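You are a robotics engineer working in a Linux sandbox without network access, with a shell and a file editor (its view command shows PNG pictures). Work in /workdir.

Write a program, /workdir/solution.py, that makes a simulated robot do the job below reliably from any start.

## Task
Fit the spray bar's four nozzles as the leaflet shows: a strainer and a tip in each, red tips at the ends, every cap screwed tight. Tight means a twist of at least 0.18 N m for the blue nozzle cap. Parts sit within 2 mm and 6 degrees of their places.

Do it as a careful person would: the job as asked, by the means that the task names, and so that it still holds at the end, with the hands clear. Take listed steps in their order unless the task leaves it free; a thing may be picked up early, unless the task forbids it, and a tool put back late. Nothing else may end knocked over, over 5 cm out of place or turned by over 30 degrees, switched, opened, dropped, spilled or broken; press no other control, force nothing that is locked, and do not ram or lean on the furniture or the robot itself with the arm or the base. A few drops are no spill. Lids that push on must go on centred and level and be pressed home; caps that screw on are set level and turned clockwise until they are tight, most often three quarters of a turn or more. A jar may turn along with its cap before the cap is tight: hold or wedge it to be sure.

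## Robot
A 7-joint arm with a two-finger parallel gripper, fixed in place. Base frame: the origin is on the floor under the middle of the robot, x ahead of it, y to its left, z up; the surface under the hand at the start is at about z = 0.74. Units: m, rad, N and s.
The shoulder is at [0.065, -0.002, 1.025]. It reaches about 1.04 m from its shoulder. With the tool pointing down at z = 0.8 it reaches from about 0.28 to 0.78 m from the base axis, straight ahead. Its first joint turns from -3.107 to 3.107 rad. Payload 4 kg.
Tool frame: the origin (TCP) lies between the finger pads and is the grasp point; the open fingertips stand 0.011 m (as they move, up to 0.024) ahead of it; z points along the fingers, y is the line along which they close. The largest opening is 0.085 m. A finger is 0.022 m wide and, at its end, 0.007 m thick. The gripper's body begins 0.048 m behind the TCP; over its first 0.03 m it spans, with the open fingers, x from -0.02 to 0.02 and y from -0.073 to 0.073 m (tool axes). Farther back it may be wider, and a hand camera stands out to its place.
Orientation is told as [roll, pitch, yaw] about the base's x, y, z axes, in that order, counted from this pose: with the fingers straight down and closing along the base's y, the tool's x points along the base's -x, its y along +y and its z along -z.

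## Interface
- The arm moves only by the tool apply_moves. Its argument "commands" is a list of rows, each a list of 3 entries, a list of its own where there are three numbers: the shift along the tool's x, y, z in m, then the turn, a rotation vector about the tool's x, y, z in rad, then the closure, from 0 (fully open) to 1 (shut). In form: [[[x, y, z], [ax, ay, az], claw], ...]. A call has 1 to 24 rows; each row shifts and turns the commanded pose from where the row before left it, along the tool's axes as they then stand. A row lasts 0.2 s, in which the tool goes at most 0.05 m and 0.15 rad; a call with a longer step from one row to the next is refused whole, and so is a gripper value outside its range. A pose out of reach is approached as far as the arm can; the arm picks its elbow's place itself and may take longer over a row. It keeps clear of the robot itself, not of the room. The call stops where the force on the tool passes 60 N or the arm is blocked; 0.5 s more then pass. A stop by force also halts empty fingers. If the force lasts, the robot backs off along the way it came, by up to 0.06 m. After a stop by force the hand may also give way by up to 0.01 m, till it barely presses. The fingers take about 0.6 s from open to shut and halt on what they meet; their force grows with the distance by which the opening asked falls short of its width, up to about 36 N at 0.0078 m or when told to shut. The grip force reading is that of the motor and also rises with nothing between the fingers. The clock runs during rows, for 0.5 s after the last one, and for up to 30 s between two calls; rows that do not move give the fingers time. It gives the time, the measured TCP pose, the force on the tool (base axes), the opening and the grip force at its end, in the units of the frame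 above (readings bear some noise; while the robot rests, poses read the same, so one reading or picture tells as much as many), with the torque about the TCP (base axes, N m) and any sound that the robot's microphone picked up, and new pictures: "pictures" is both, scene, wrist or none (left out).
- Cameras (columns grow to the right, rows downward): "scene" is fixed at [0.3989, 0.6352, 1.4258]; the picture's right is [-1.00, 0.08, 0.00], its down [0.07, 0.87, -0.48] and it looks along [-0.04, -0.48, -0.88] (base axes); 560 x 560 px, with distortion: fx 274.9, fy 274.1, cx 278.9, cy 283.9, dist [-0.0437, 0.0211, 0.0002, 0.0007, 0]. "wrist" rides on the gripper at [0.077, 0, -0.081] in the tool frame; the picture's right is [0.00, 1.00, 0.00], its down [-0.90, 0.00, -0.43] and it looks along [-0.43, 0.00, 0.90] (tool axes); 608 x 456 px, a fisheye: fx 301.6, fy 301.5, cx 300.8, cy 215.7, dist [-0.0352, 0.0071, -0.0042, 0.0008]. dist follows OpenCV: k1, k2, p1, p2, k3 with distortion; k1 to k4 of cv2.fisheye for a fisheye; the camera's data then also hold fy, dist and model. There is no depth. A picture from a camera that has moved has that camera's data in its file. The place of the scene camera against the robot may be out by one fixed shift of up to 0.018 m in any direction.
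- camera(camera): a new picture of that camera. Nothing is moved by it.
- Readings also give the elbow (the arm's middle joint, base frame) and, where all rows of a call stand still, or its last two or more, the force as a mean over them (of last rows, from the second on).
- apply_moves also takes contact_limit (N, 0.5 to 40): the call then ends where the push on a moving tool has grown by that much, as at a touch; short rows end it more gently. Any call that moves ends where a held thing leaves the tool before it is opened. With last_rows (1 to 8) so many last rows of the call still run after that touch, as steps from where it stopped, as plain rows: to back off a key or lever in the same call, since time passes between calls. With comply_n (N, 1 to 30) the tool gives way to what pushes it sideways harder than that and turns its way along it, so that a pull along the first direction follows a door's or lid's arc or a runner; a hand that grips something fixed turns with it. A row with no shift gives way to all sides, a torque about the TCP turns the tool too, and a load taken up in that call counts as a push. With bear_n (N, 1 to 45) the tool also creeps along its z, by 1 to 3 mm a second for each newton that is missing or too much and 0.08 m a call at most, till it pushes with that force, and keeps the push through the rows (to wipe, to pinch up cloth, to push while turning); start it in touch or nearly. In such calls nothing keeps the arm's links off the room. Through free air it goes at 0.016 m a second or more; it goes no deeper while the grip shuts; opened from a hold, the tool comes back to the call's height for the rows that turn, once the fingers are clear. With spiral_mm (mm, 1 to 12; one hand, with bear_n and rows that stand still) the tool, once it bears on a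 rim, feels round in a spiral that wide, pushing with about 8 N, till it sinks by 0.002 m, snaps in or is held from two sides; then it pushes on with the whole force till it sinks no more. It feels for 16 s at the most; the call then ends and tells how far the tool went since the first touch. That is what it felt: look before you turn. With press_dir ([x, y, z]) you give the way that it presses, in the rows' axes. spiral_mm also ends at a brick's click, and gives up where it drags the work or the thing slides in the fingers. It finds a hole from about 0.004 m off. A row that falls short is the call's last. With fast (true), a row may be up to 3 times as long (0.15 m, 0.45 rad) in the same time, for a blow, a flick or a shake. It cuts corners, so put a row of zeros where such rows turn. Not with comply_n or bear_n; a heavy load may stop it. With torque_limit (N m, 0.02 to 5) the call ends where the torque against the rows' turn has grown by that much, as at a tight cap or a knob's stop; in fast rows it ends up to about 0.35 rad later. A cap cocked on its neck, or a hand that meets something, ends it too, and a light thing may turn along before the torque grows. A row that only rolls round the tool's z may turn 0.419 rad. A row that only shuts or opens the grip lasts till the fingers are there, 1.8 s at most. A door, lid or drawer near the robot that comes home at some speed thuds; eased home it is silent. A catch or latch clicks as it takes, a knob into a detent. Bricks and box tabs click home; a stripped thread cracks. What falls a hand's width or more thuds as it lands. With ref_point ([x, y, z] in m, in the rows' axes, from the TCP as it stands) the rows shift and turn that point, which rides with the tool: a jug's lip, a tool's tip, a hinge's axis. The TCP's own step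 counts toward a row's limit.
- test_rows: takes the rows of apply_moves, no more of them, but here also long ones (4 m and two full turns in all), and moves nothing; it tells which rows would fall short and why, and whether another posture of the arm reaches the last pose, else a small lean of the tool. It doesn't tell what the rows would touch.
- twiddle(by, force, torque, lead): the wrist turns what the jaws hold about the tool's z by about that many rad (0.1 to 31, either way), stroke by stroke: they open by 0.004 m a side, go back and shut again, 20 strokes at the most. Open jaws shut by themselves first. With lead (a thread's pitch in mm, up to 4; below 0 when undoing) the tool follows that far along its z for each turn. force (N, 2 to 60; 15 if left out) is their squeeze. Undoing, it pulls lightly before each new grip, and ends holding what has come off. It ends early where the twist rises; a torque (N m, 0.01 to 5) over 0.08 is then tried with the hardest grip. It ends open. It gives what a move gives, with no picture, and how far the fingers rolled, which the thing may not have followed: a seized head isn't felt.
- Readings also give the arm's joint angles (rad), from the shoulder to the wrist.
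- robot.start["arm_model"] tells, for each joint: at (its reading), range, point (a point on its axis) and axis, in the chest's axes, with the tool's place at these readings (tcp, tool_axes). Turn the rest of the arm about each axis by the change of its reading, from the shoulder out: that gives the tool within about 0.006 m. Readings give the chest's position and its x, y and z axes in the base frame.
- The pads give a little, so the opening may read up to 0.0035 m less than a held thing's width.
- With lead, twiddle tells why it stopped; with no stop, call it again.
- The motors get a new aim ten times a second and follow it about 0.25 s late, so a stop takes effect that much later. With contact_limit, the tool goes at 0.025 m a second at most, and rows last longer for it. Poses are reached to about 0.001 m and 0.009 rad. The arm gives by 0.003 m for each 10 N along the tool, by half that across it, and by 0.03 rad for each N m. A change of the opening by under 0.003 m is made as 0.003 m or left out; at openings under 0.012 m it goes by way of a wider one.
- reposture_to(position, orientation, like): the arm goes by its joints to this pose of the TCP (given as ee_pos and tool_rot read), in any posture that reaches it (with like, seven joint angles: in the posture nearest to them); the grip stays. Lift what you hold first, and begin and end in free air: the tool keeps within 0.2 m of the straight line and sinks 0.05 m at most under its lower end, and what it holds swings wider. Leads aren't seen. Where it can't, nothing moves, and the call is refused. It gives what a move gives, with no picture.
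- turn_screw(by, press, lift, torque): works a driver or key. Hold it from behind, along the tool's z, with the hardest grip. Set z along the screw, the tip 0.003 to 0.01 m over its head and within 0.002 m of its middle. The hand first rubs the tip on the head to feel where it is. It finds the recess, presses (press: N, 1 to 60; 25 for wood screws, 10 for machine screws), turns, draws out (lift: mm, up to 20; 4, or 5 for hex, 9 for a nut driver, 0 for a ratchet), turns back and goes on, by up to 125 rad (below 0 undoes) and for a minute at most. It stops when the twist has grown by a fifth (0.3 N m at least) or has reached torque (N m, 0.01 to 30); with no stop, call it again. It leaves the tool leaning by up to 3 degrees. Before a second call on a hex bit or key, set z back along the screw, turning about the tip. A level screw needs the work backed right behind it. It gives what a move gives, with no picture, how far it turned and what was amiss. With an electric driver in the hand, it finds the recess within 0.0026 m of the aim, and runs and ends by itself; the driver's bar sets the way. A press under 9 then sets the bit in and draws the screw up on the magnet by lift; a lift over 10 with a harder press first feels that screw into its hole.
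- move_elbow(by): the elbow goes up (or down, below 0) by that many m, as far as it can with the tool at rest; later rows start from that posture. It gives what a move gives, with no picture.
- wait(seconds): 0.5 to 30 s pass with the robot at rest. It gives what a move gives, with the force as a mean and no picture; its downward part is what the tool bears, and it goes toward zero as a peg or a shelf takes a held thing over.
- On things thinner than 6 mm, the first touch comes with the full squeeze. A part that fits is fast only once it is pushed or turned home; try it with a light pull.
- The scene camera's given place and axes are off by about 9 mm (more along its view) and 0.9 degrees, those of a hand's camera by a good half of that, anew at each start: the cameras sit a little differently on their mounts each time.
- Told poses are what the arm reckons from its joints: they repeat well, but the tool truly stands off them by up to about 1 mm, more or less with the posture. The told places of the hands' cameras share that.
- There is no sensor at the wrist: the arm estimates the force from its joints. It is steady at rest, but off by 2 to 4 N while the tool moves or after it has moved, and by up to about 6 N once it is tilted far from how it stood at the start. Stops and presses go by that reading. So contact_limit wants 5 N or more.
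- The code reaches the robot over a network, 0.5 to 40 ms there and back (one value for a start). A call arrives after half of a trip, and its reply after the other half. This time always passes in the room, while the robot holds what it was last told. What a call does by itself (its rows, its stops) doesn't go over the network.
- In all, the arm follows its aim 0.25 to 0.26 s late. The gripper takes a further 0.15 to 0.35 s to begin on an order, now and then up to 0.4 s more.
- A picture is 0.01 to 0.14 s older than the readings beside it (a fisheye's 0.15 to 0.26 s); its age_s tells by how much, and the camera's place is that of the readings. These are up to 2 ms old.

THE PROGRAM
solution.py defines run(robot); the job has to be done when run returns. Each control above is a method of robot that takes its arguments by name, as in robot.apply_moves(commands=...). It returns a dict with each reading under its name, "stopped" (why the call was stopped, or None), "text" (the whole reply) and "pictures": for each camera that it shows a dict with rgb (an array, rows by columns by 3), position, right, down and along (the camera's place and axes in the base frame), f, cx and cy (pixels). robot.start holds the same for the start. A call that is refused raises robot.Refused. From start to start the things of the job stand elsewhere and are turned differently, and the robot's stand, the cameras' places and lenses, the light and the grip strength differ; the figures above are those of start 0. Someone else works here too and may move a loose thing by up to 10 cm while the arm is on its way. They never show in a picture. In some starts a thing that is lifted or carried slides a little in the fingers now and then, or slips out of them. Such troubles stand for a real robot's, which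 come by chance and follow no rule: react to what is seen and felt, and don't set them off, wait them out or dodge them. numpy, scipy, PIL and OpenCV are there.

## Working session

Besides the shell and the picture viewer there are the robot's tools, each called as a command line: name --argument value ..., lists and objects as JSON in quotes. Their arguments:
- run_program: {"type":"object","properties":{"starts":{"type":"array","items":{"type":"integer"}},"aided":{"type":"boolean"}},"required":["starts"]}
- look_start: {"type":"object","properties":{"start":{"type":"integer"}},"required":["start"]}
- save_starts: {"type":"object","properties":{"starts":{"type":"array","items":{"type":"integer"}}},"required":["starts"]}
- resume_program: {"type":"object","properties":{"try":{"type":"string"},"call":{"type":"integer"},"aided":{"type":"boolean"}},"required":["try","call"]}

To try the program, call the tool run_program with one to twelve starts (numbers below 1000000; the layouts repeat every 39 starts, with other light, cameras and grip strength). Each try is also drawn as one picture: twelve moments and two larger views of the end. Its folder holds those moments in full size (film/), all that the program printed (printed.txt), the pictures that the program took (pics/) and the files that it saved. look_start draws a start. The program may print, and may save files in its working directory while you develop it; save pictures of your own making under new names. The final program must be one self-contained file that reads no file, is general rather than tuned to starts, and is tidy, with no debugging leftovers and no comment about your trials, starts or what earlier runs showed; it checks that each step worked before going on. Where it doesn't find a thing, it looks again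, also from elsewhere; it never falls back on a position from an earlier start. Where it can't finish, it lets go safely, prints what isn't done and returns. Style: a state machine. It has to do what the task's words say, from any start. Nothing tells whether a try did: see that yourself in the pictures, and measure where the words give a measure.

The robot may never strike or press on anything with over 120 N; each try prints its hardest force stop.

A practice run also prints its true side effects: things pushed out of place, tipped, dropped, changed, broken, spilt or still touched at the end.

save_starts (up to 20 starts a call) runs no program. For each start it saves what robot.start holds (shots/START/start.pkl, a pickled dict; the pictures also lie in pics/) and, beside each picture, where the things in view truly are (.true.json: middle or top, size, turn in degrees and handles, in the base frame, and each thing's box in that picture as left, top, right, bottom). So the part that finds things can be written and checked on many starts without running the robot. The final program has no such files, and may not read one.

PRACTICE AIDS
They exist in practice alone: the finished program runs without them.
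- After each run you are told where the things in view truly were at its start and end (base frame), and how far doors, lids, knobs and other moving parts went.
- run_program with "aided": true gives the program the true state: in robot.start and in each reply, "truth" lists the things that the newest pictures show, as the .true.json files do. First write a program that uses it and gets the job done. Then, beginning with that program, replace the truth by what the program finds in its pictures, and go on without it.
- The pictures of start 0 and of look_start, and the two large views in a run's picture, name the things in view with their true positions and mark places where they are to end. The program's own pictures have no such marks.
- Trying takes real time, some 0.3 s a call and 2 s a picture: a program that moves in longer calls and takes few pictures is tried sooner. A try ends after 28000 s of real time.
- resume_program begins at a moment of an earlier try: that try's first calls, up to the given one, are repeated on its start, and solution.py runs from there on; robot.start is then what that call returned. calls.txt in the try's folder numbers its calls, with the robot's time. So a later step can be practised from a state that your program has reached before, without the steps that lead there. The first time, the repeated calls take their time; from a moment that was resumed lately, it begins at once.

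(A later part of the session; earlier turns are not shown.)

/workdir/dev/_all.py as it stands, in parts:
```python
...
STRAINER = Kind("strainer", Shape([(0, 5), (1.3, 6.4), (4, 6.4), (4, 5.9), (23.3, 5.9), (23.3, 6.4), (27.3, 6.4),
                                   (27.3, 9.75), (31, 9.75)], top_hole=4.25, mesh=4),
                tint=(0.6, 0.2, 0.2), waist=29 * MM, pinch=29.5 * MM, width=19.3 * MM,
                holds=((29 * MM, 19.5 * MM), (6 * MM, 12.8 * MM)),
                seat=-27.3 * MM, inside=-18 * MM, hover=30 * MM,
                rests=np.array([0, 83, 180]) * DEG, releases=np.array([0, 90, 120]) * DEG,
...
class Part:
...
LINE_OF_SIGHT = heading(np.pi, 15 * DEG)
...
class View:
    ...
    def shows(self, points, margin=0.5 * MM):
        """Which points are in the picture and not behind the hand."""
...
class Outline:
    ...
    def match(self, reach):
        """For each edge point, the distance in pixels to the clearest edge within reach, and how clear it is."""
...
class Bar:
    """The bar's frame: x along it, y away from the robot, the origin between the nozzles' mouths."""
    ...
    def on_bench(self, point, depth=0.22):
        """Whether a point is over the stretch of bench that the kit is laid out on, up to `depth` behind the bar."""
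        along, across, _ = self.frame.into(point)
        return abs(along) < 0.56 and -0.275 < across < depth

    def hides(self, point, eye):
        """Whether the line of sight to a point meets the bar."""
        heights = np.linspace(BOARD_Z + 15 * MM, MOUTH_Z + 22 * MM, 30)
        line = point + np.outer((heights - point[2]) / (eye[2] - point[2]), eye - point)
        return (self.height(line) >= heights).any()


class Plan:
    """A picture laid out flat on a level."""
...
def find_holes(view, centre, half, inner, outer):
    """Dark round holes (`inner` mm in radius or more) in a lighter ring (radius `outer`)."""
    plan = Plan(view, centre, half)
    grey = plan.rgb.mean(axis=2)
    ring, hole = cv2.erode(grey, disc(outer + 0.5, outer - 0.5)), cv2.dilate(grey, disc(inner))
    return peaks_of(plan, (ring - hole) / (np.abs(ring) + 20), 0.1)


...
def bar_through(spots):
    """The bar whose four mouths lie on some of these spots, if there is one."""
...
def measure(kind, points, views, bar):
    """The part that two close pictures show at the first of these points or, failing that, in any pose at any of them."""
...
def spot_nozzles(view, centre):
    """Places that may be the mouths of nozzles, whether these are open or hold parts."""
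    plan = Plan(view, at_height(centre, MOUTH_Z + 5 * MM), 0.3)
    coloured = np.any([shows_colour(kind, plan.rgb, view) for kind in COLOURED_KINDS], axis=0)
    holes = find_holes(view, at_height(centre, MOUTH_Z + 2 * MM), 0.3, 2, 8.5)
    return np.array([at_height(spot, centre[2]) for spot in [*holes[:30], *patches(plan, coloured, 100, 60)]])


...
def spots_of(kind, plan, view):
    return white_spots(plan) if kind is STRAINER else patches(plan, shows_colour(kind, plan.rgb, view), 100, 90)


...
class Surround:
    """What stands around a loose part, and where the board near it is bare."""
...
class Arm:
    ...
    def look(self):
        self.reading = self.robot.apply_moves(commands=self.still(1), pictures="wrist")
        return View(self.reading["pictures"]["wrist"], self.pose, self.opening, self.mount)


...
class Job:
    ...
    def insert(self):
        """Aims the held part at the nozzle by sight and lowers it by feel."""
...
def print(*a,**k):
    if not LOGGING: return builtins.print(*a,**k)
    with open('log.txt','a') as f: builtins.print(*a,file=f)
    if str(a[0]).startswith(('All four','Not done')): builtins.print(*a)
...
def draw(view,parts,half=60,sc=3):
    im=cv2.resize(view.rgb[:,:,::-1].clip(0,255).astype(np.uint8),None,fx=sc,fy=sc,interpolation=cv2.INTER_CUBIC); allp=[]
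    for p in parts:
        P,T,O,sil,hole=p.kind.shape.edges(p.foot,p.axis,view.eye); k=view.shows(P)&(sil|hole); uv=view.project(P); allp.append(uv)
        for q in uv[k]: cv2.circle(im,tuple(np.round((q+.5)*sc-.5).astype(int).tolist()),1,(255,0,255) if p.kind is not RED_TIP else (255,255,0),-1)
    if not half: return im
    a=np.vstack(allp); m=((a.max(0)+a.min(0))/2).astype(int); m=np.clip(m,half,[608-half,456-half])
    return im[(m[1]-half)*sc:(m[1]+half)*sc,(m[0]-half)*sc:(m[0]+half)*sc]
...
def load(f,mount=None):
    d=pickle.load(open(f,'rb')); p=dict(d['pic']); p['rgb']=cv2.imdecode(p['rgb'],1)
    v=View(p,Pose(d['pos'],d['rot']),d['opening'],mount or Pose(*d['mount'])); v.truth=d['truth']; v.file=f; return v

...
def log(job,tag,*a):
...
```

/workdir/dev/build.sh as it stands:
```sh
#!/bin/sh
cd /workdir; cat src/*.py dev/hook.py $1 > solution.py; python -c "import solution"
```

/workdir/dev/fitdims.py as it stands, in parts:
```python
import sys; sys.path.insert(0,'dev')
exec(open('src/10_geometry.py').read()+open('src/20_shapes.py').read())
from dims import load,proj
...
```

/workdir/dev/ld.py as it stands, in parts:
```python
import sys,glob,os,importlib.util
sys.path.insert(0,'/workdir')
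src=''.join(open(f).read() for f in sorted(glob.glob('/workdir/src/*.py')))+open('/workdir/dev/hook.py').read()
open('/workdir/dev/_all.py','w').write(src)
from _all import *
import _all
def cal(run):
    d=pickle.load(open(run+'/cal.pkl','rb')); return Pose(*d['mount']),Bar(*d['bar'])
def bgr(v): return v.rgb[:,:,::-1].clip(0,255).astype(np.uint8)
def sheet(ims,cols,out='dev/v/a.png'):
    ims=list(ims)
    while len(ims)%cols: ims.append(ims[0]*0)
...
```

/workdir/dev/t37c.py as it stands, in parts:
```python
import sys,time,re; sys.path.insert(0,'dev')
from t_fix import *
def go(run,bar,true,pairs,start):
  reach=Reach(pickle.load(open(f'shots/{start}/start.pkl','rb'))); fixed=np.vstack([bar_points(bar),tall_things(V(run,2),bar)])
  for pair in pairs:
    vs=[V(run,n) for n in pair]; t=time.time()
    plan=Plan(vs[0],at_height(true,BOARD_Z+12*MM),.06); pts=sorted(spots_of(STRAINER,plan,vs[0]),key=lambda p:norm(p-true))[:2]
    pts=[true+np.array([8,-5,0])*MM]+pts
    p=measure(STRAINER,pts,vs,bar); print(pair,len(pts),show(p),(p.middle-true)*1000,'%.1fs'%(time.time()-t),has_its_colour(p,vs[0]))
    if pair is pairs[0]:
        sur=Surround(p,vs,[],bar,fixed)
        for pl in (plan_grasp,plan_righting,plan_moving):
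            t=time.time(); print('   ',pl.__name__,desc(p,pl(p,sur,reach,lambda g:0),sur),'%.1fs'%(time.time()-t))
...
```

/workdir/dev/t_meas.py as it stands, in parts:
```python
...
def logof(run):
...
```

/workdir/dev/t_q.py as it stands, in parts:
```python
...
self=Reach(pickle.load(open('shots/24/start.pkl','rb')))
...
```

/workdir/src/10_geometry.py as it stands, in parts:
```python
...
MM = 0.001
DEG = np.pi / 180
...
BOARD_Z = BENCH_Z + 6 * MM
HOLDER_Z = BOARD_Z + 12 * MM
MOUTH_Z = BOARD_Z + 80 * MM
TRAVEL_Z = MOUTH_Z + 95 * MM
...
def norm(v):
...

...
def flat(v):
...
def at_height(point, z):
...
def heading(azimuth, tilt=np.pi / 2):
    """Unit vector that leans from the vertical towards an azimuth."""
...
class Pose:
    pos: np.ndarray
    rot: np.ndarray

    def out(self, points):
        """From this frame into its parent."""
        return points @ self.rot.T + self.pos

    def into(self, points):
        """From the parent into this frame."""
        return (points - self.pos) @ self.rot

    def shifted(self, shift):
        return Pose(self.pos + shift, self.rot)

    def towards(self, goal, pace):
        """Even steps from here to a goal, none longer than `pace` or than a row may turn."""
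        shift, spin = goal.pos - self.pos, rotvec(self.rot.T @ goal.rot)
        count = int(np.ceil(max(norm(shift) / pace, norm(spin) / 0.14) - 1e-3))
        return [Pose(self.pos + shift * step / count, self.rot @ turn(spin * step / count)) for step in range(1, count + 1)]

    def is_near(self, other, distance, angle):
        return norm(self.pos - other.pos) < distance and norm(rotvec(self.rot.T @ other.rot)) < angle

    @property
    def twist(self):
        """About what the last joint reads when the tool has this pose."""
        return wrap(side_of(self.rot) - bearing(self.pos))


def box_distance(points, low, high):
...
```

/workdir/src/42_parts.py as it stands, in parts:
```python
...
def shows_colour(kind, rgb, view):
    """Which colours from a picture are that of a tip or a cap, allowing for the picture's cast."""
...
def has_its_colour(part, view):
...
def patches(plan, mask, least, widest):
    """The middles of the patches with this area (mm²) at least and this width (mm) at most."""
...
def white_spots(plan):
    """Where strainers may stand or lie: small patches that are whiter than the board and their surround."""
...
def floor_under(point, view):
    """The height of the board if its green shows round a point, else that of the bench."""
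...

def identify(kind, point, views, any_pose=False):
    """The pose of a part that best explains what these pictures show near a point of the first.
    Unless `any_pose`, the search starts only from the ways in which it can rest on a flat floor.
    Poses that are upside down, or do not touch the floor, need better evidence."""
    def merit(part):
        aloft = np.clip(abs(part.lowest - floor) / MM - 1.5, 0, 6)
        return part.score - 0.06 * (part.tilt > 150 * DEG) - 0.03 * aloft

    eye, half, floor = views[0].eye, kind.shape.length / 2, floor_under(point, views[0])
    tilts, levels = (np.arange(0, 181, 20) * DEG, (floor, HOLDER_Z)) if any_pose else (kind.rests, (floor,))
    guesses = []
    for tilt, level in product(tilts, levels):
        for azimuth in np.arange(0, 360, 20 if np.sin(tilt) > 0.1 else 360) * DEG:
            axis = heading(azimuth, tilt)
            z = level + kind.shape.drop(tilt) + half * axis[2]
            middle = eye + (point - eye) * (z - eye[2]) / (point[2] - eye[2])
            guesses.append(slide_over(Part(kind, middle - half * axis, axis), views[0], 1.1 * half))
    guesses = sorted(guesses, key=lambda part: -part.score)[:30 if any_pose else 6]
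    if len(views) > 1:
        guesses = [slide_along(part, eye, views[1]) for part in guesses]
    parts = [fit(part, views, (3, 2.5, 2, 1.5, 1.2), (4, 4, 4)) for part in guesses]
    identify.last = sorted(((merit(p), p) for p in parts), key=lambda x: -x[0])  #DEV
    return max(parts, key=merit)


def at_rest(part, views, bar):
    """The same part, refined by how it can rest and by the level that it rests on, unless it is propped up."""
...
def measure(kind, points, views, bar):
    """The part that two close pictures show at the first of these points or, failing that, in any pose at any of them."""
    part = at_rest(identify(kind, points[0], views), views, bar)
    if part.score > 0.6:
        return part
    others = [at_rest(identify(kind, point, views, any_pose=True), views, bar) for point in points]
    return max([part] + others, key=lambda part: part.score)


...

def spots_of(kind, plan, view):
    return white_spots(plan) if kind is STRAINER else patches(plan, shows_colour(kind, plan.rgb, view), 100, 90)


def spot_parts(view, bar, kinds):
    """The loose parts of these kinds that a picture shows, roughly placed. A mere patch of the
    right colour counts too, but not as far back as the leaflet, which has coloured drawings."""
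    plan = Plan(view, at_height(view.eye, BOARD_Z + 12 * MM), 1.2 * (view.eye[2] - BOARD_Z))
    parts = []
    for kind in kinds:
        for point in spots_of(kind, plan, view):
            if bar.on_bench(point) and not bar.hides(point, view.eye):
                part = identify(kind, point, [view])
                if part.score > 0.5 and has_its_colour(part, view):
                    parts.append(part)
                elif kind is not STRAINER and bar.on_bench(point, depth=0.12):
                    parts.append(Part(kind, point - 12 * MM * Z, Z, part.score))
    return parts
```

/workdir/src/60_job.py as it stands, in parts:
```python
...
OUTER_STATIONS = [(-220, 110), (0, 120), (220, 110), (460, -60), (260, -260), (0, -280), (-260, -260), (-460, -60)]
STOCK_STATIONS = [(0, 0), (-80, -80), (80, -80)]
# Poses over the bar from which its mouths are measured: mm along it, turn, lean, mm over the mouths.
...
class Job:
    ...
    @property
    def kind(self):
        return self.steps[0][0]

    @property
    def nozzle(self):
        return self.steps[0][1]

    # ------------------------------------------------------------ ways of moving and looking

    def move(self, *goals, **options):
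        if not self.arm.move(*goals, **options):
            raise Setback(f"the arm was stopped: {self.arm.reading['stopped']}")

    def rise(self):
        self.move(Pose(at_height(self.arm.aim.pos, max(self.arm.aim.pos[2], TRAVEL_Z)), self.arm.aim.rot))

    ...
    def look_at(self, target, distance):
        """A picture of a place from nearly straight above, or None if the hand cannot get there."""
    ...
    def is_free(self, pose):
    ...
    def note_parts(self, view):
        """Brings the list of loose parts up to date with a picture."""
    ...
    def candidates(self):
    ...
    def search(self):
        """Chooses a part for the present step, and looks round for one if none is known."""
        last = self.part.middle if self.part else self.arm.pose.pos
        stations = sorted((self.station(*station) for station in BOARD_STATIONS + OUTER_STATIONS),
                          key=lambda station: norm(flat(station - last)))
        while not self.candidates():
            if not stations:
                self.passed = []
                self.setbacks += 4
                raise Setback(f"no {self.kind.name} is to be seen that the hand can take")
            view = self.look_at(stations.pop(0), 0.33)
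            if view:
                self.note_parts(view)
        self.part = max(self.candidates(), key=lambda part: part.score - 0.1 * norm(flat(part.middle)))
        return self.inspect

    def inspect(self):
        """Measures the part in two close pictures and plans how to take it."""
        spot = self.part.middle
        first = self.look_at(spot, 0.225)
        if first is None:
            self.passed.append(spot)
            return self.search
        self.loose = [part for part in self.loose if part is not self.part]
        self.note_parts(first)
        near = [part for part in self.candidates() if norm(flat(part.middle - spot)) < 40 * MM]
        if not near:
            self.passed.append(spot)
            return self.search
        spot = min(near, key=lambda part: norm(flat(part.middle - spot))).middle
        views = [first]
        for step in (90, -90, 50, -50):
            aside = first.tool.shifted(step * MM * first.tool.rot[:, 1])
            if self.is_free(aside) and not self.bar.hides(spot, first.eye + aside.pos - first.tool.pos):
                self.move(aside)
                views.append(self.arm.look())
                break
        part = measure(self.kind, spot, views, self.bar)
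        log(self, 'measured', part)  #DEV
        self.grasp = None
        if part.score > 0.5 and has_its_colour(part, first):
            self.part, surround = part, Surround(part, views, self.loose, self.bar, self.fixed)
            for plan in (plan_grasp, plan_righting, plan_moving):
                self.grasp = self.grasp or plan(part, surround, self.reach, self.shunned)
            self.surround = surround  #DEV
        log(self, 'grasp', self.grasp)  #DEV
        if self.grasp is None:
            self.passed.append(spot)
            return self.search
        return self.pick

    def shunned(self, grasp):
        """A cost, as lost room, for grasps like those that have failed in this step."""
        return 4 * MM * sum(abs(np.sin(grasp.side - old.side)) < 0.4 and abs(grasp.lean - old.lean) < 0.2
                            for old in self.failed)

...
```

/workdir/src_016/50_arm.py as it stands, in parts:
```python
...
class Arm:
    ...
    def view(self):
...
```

```bash
cd /workdir; cat > dev/t_false.py <<'E'
import sys,time,re; sys.path.insert(0,'dev')
from t_fix import *
from multiprocessing import Pool
CASES={'017_start37':(Bar(np.array([485.29,367.86,826.7])*MM,-52.87*DEG),np.array([.36685,.44212,.759]),52,135),'017_start29':(Bar(np.array([454.21,343.68,826.27])*MM,-46.3*DEG),np.array([.216,.4946,.7745]),49,135)}
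def one(run):
    bar,true,lo,hi=CASES[run]; views={}
    for f in sorted(glob.glob(f'runs/{run}/v*.pkl'))[lo:hi]:
        if 'inspect' in f: views[int(f.split('/v')[1][:3])]=load(f)
    seen=[]; out=[]
    for n,v in views.items():
        spot=v.eye+.225*(v.tool.rot@LINE_OF_SIGHT)
        if norm(flat(spot-true))<.03 or any(norm(spot-s)<.008 for s in seen): continue
        cand=[(abs(norm(w.eye-v.eye)-.09),m) for m,w in views.items() if w.shows(spot[None])[0] and not bar.hides(spot,w.eye) and m!=n]
        if not cand or min(cand)[0]>.05: continue
        seen.append(spot); w=views[min(cand)[1]]
        pts=[spot]+sorted([p for p in spots_of(STRAINER,Plan(v,at_height(spot,BOARD_Z+12*MM),.07),v) if norm(flat(p-spot))<.04 and not bar.hides(p,v.eye)],key=lambda p:norm(p-spot))[:2]
        p=measure(STRAINER,pts,[v,w],bar)
        out.append((run,n,min(cand)[1],(bar.frame.into(p.middle)*1000).round().tolist(),round(p.lowest*1e3),round(p.tilt/DEG),round(p.score,2),'TRUE' if norm(p.middle-true)<.004 else '',draw(v,[p],40,3) if p.score>0 else None))
    return out
if __name__=='__main__':
    R=sorted([x for o in Pool(2).map(one,CASES) for x in o],key=lambda x:-x[6])
    for x in R: print(*x[:-1])
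    sheet([x[-1] for x in R[:16]],8)
E
time python dev/t_false.py
```

```text
017_start37 103 53 [-282.0, -205.0, -82.0] 736 83 0.54 
017_start29 58 122 [-232.0, -192.0, -68.0] 740 162 0.53 
017_start29 79 120 [-331.0, -193.0, -81.0] 730 180 0.51 
017_start37 53 103 [-223.0, -197.0, -81.0] 737 83 0.47 
017_start37 113 70 [-161.0, 27.0, -68.0] 741 161 0.47 
017_start29 50 64 [-325.0, -193.0, -66.0] 742 158 0.46 
017_start37 109 112 [-198.0, 162.0, -66.0] 743 157 0.43 
017_start37 66 91 [62.0, -83.0, -72.0] 747 83 0.41 
017_start29 122 58 [-304.0, -185.0, -71.0] 747 83 0.4 
017_start37 116 76 [155.0, 191.0, -71.0] 747 83 0.39 
017_start37 71 127 [10.0, 181.0, -58.0] 750 140 0.38 
017_start37 117 127 [-197.0, 166.0, -92.0] 726 83 0.38 
017_start37 131 77 [108.0, -75.0, -63.0] 745 156 0.38 
017_start29 115 89 [-49.0, 186.0, -69.0] 750 83 0.38 
017_start37 74 63 [51.0, 24.0, -78.0] 740 83 0.37 
017_start37 77 92 [33.0, -87.0, -72.0] 747 83 0.37 
017_start37 92 77 [108.0, -75.0, -63.0] 745 155 0.36 
017_start37 99 127 [-199.0, 184.0, -71.0] 738 158 0.36 
017_start37 102 127 [-185.0, 163.0, -67.0] 742 160 0.36 
017_start37 118 127 [-2.0, 180.0, -81.0] 738 83 0.36 
017_start29 75 64 [-83.0, -139.0, -62.0] 750 112 0.36 
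017_start37 91 77 [-70.0, -92.0, -83.0] 736 83 0.35 
017_start37 96 74 [127.0, 24.0, -85.0] 733 83 0.35 
017_start37 114 75 [-241.0, 162.0, -68.0] 741 164 0.35 
017_start29 59 92 [-277.0, 141.0, -83.0] 735 83 0.35 
017_start29 88 95 [-21.0, -31.0, -60.0] 748 135 0.35 
017_start29 73 89 [-50.0, 186.0, -66.0] 752 83 0.34 
017_start37 62 127 [-13.0, 207.0, -77.0] 741 83 0.33 
017_start37 70 114 [-151.0, 170.0, -72.0] 746 83 0.33 
017_start37 101 63 [-130.0, 24.0, -63.0] 755 83 0.33 
017_start37 55 62 [10.0, 181.0, -79.0] 740 83 0.32 
017_start37 64 127 [-3.0, 180.0, -78.0] 741 83 0.32 
017_start37 104 77 [-48.0, -31.0, -70.0] 741 0 0.31 
017_start29 86 53 [34.0, -32.0, -64.0] 746 121 0.31 
017_start29 89 73 [-163.0, 161.0, -65.0] 743 140 0.31 
017_start37 76 97 [44.0, 176.0, -71.0] 737 140 0.3 
017_start29 56 62 [-182.0, 193.0, -83.0] 735 83 0.3 
017_start29 95 86 [-88.0, -118.0, -63.0] 745 143 0.3 
017_start37 84 74 [38.0, -33.0, -64.0] 748 113 0.29 
017_start37 115 77 [-69.0, -99.0, -64.0] 744 145 0.29 
017_start29 62 89 [-231.0, 150.0, -31.0] 778 127 0.29 
017_start37 127 64 [-116.0, 174.0, -71.0] 738 138 0.28 
017_start29 52 79 [-255.0, -187.0, -65.0] 746 0 0.28 
017_start29 125 101 [-166.0, 213.0, -69.0] 749 83 0.27 
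017_start37 97 76 [-42.0, 251.0, -78.0] 740 83 0.26 
017_start37 56 74 [88.0, -75.0, -65.0] 744 130 0.25 
017_start37 112 70 [-247.0, 205.0, -74.0] 739 103 0.25 
017_start29 64 50 [-231.0, -184.0, -76.0] 742 83 0.25 
017_start37 105 64 [63.0, 240.0, -42.0] 771 105 0.24 
017_start29 101 54 [-268.0, 145.0, -66.0] 742 159 0.24 
017_start29 72 62 [-183.0, 207.0, -68.0] 740 155 0.23 
017_start37 124 127 [-218.0, 186.0, -70.0] 741 0 0.22 
017_start29 55 53 [-110.0, 28.0, -63.0] 745 140 0.22 
017_start29 92 59 [-191.0, 179.0, -69.0] 739 142 0.21 
017_start29 54 101 [-181.0, 216.0, -74.0] 744 83 0.2 
017_start37 75 127 [-176.0, 208.0, -77.0] 741 83 0.17 
017_start29 87 119 [-326.0, -80.0, -62.0] 746 147 0.14 
017_start29 61 101 [-316.0, 232.0, -84.0] 730 98 0.13 
017_start29 118 71 [-326.0, -71.0, -61.0] 747 143 0.13 
017_start29 76 61 [-450.0, 226.0, -77.0] 741 83 0.0 
real	2m38.547s
user	4m28.641s
sys	0m0.760s
```

View /workdir/dev/v/a.png

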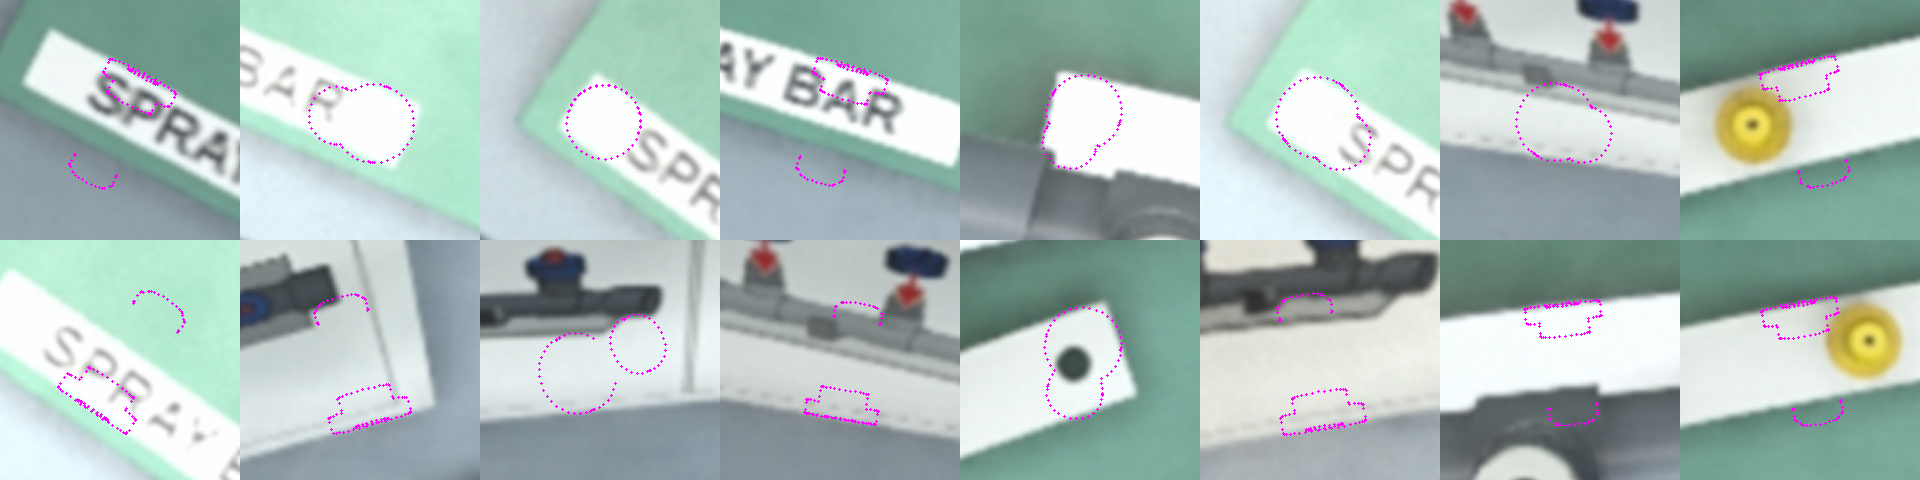

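```bash
cd /workdir; python - <<'E'
def sub(p,*pairs):
    s=open(p).read()
    for a,b in pairs:
        assert s.count(a)==1,(p,a,s.count(a))
        s=s.replace(a,b)
    open(p,'w').write(s)
sub('src/42_parts.py',
('''def identify(kind, point, views, any_pose=False):
    """The pose of a part that best explains what these pictures show near a point of the first.
    Unless `any_pose`, the search starts only from the ways in which it can rest on a flat floor.
    Poses that are upside down, or do not touch the floor, need better evidence."""
    def merit(part):
        aloft = np.clip(abs(part.lowest - floor) / MM - 1.5, 0, 6)
        return part.score - 0.06 * (part.tilt > 150 * DEG) - 0.03 * aloft

''','''def credit(part, floor):
    """A part's score, less some doubt if it is upside down or does not touch the floor."""
    return part.score - 0.06 * (part.tilt > 150 * DEG) - 0.03 * np.clip(abs(part.lowest - floor) / MM - 1.5, 0, 6)


def identify(kind, point, views, any_pose=False):
    """The pose of a part that best explains what these pictures show near a point of the first.
    Unless `any_pose`, the search starts only from the ways in which it can rest on a flat floor."""
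'''),
('((merit(p), p) for p in parts)','((credit(p, floor), p) for p in parts)'),
('    return max(parts, key=merit)\n','    return max(parts, key=lambda part: credit(part, floor))\n'),
('''    """The part that two close pictures show at the first of these points or, failing that, in any pose at any of them."""
    part = at_rest(identify(kind, points[0], views), views, bar)
    if part.score > 0.6:
        return part
    others = [at_rest(identify(kind, point, views, any_pose=True), views, bar) for point in points]
    return max([part] + others, key=lambda part: part.score)
''','''    """The part that close pictures show at the first of these points or, failing that,
    in any pose at any of them; None if the evidence is too weak."""
    def convinces(part):
        least = 0.5 if credit(part, floor_under(part.middle, views[0])) > 0.45 else 0.6
        return part.score > least and has_its_colour(part, views[0])

    parts = [at_rest(identify(kind, points[0], views), views, bar)]
    if parts[0].score < 0.6:
        parts += [at_rest(identify(kind, point, views, any_pose=True), views, bar) for point in points]
    return max(filter(convinces, parts), key=lambda part: part.score, default=None)
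'''),
('''def spots_of(kind, plan, view):
    return white_spots(plan) if kind is STRAINER else patches(plan, shows_colour(kind, plan.rgb, view), 100, 90)


def spot_parts(view, bar, kinds):''','''def spots_of(kind, plan, view, bar):
    """The places on the bench at which a picture has the colour of a kind of part."""
    points = white_spots(plan) if kind is STRAINER else patches(plan, shows_colour(kind, plan.rgb, view), 100, 90)
    return [point for point in points if bar.on_bench(point) and not bar.hides(point, view.eye)]


def spot_parts(view, bar, kinds):'''),
('''        for point in spots_of(kind, plan, view):
            if bar.on_bench(point) and not bar.hides(point, view.eye):
                part = identify(kind, point, [view])
                if part.score > 0.5 and has_its_colour(part, view):
                    parts.append(part)
                elif kind is not STRAINER and bar.on_bench(point, depth=0.12):
                    parts.append(Part(kind, point - 12 * MM * Z, Z, part.score))
''','''        for point in spots_of(kind, plan, view, bar):
            part = identify(kind, point, [view])
            if part.score > 0.5 and has_its_colour(part, view):
                parts.append(part)
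            elif kind is not STRAINER and bar.on_bench(point, depth=0.12):
                parts.append(Part(kind, at_height(point, BOARD_Z), Z, part.score))
'''),
('plan = Plan(view, at_height(view.eye, BOARD_Z + 12 * MM), 1.2','plan = Plan(view, at_height(view.eye, LOOSE_Z), 1.2'))
sub('src/10_geometry.py',('HOLDER_Z = BOARD_Z + 12 * MM\n','HOLDER_Z = BOARD_Z + 12 * MM    # the top of the strainers\' holder\nLOOSE_Z = BOARD_Z + 12 * MM     # about the middle of a loose part\n'))
p='src/60_job.py'; s=open(p).read()
old=s[s.index('    def inspect(self):'):s.index('    def shunned(')]
new='''    def inspect(self):
        """Measures the part in two close pictures and plans how to take it."""
        def nearest(points):
            return sorted((point for point in points if norm(flat(point - spot)) < 40 * MM),
                          key=lambda point: norm(flat(point - spot)))

        spot = self.part.middle
        first = self.look_at(spot + self.elsewhere, 0.225)
        if first is None:
            self.passed.append(spot)
            return self.search
        self.loose = [part for part in self.loose if part is not self.part]
        self.note_parts(first)
        points = (nearest(part.middle for part in self.candidates())[:1] + [spot]
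                  + nearest(spots_of(self.kind, Plan(first, at_height(spot, LOOSE_Z), 0.12), first, self.bar))[:2])
        views = [first]
        for step in (90, -90, 50, -50):
            aside = first.tool.shifted(step * MM * first.tool.rot[:, 1])
            if self.is_free(aside) and not self.bar.hides(points[0], first.eye + aside.pos - first.tool.pos):
                self.move(aside)
                views.append(self.arm.look())
                break
        part, self.grasp = measure(self.kind, points, views, self.bar), None
        log(self, 'measured', part)  #DEV
        if part:
            self.part, surround = part, Surround(part, views, self.loose, self.bar, self.fixed)
            for plan in (plan_grasp, plan_righting, plan_moving):
                self.grasp = self.grasp or plan(part, surround, self.reach, self.shunned)
            self.surround = surround  #DEV
        log(self, 'grasp', self.grasp)  #DEV
        if self.grasp is None:
            self.passed += [spot, points[0]]
            return self.search
        return self.pick

'''
s=s.replace(old,new); open(p,'w').write(s)
sub('src/60_job.py',
('''    # ------------------------------------------------------------ ways of moving''','''    @property
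    def elsewhere(self):
        """A shift of the places looked from, which changes with each setback once there have been several."""
        return 50 * MM * heading(2.4 * self.setbacks) * (self.setbacks > 3)

    # ------------------------------------------------------------ ways of moving'''),
('view = self.look_at(stations.pop(0), 0.33)','view = self.look_at(stations.pop(0) + self.elsewhere, 0.33)'),
('STOCK_STATIONS = [(0, 0), (-80, -80), (80, -80)]','STOCK_STATIONS = [(0, -80), (-80, -120), (80, -120), (0, 0)]'))
sub('dev/t37c.py',('spots_of(STRAINER,plan,vs[0])','spots_of(STRAINER,plan,vs[0],bar)'),("(p.middle-true)*1000,'%.1fs'%(time.time()-t),has_its_colour(p,vs[0]))","p and (p.middle-true)*1000,'%.1fs'%(time.time()-t))"))
sub('dev/t_meas.py',("            right=[","            if p is None: out.append((run,n,k.name,T,None,-1,0)); continue\n            right=["))
E
python dev/t37c.py; python dev/sh.py 017_start5 $(grep -B1 "rough None" runs/017_start5/log.txt | grep -o " v[0-9]*" | tr -d ' v' | awk '{print $1+1}') $(grep -B1 "rough None" runs/017_start5/log.txt | grep -o " v[0-9]*" | tr -d ' v' | head -1 | awk '{print $1+2}')
```

```text
(45, 46) 2 strainer foot [359.22 430.28 752.87] tilt 65.0 az 57 sc 0.57 [-0.08 -0.    0.43] 5.1s
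    plan_grasp None 0.0s
    plan_righting None 0.3s
    plan_moving twist -5 lean 15 h 27.9 shift -6.5 spare 10 room 5.4 w 23.0 askew -12 land strainer foot [356.36 411.86 751.95] tilt 65.0 az 133 sc 0.57 0.3s
(54, 47) 2 strainer foot [359.2  430.   751.91] tilt 65.9 az 57 sc 0.55 [-0.03 -0.2  -0.77] 5.1s
(44, 53) 3 strainer foot [359.38 429.75 752.85] tilt 68.8 az 58 sc 0.75 [ 0.21 -0.13 -0.54] 0.2s
(45, 44) 2 strainer foot [359.2  430.28 752.11] tilt 65.3 az 57 sc 0.61 [-0.03  0.01 -0.42] 4.9s
(54, 91) 2 strainer foot [359.35 430.38 753.4 ] tilt 62.5 az 57 sc 0.56 [ 0.02 -0.23  1.56] 4.9s
(104, 47) 1 strainer foot [359.25 430.52 752.85] tilt 65.0 az 57 sc 0.56 [0.06 0.17 0.39] 2.4s
(49, 50) 2 strainer foot [215.48 494.8  758.91] tilt 0.0 az -180 sc 0.68 [-0.52  0.2  -0.09] 0.3s
    plan_grasp twist -6 lean 0 h 29.5 shift 0.0 spare 14 room 25.0 w 19.3 askew -120 land None 0.0s
    plan_righting None 0.0s
    plan_moving twist 9 lean 0 h 27.9 shift 0.0 spare 10 room 25.0 w 19.4 askew -105 land strainer foot [265.48 414.8  746.27] tilt 0.0 az 0 sc 0.68 0.1s
(51, 52) 2 strainer foot [215.77 494.79 758.71] tilt 0.0 az -0 sc 0.68 [-0.23  0.19 -0.29] 0.2s
(42, 43) 3 strainer foot [216.13 494.77 759.79] tilt 0.0 az 0 sc 0.81 [0.13 0.17 0.79] 0.2s
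(68, 64) 2 strainer foot [215.55 494.82 757.34] tilt 0.0 az -180 sc 0.75 [-0.45  0.22 -1.66] 0.2s
(71, 79) 2 strainer foot [215.27 494.92 758.83] tilt 0.0 az -180 sc 0.74 [-0.73  0.32 -0.17] 0.3s
```

View /workdir/dev/v/a.png

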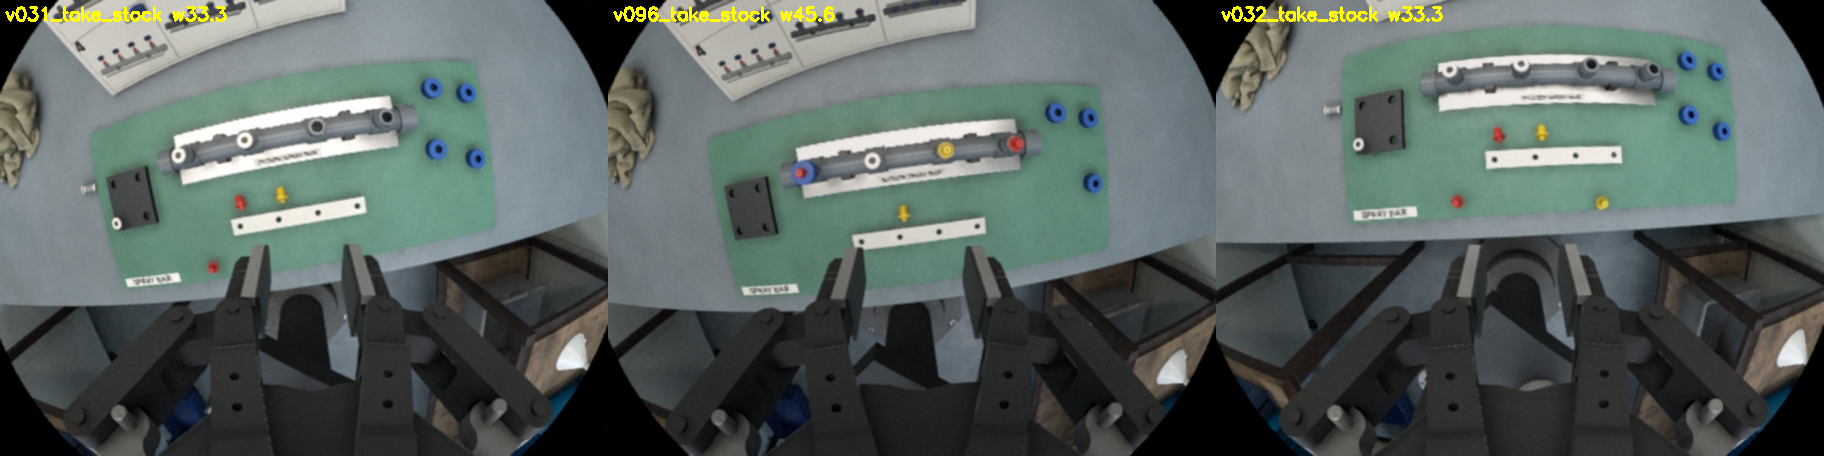

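```bash
cd /workdir; cat > dev/t_stock.py <<'E'
import sys,time,re; sys.path.insert(0,'dev')
from t_fix import *
from t_meas import logof
for run in sorted(r.split('/')[1] for r in glob.glob('runs/017_start*')):
    L=logof(run); m=re.match(r'   bar \[(.*?)\] (\S+)',[l for l in L if l.startswith('   bar')][0]); bar=Bar(np.array(m.group(1).split(),float)*MM,float(m.group(2))*DEG)
    for f in sorted(glob.glob(f'runs/{run}/v*_take_stock.pkl')):
        v=load(f)
        if v.eye[2]<1.1: continue
        s=spot_nozzles(v,bar.frame.pos+[.03,.02,0]); b=bar_through(s)
        holes=find_holes(v,at_height(bar.frame.pos,MOUTH_Z+2*MM),.3,2,8.5)
        print(f[5:-15],b and round(norm(b.frame.pos-bar.frame.pos)*1e3,1),len(s),[round(norm(s-m).min()*1e3) for m in bar.mouths],[(int(norm(flat(holes-m)).argmin()),round(norm(flat(holes-m)).min()*1e3)) for m in bar.mouths])
E
python dev/t_stock.py
```

```text
017_start13/v031 None 22 [2, 90, 0, 1] [(14, 2), (6, 90), (6, 0), (2, 1)]
017_start13/v032 1.4 20 [1, 2, 1, 2] [(10, 1), (9, 2), (2, 1), (4, 2)]
017_start13/v085 None 23 [1, 89, 1, 2] [(13, 1), (13, 91), (5, 102), (2, 85)]
017_start13/v086 1.6 20 [2, 1, 1, 3] [(9, 88), (11, 1), (11, 90), (0, 92)]
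017_start13/v116 1.4 21 [2, 3, 1, 3] [(11, 82), (9, 104), (8, 105), (0, 85)]
017_start29/v036 None 25 [94, 90, 1, 1] [(10, 94), (5, 90), (5, 1), (0, 1)]
017_start29/v037 1.1 23 [2, 1, 1, 2] [(13, 2), (11, 1), (0, 1), (1, 2)]
017_start29/v225 None 24 [1, 89, 1, 1] [(14, 1), (14, 90), (10, 100), (1, 87)]
017_start29/v226 1.4 20 [2, 1, 1, 2] [(11, 87), (10, 1), (10, 90), (1, 70)]
017_start29/v253 1.5 20 [2, 2, 2, 3] [(10, 80), (11, 103), (7, 103), (0, 79)]
017_start34/v047 None 25 [96, 90, 0, 1] [(7, 96), (8, 90), (8, 0), (4, 1)]
017_start34/v048 1.0 23 [2, 2, 1, 1] [(11, 2), (13, 2), (4, 1), (5, 1)]
017_start34/v116 0.5 25 [1, 1, 1, 1] [(15, 1), (14, 1), (14, 91), (2, 92)]
017_start34/v143 0.6 20 [2, 2, 1, 1] [(11, 80), (3, 103), (10, 105), (0, 83)]
017_start35/v031 None 25 [96, 90, 1, 1] [(6, 96), (5, 90), (5, 1), (0, 1)]
017_start35/v032 1.0 23 [2, 2, 1, 1] [(11, 2), (14, 2), (0, 1), (1, 1)]
017_start35/v109 None 23 [2, 88, 1, 2] [(10, 72), (12, 102), (11, 101), (2, 69)]
017_start35/v110 2.1 20 [3, 1, 1, 3] [(9, 87), (11, 1), (11, 90), (0, 76)]
017_start35/v143 2.5 21 [2, 3, 1, 3] [(13, 81), (8, 103), (1, 74), (0, 85)]
017_start37/v038 None 25 [1, 89, 0, 0] [(17, 1), (12, 89), (5, 0), (4, 0)]
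017_start37/v039 0.5 22 [0, 1, 1, 1] [(12, 0), (10, 1), (2, 1), (3, 1)]
017_start5/v031 None 24 [71, 77, 1, 1] [(10, 71), (6, 90), (6, 1), (1, 1)]
017_start5/v032 1.1 23 [2, 2, 1, 1] [(11, 2), (13, 2), (3, 1), (4, 1)]
017_start5/v096 None 23 [1, 75, 1, 2] [(13, 1), (13, 89), (8, 101), (1, 83)]
017_start5/v097 2.1 20 [3, 1, 2, 3] [(11, 89), (9, 1), (9, 90), (0, 67)]
017_start5/v125 1.5 21 [2, 2, 2, 2] [(12, 82), (5, 104), (6, 105), (1, 75)]
```

```bash
cd /workdir; time python dev/t_meas.py '01[567]_start*' | cut -c1-100; dev/build.sh; python -m pyflakes solution.py 2>&1 | head
```

```text
441
016_start2 64 red tip 42 42 2.7 0.24
017_start13 19 strainer 0 0 2.6 0.63
017_start13 25 strainer 0 0 2.6 0.38
017_start13 36 strainer 0 0 2.6 0.41
017_start13 42 strainer 0 0 2.6 0.42
017_start13 48 red tip 0 0 2.8 0.17
017_start13 54 yellow tip 107 107 2.6 0.37
017_start13 57 yellow tip 107 107 2.7 0.36
017_start13 60 yellow tip 42 42 2.6 0.33
017_start13 79 cap 0 0 2.6 0.35
017_start13 91 yellow tip 107 107 2.6 0.39
017_start13 127 cap 0 0 2.9 0.38
017_start29 263 cap 180 180 0.5 0.22
python3.13: No module named pyflakes
real	3m13.253s
user	6m13.053s
sys	0m3.238s
```

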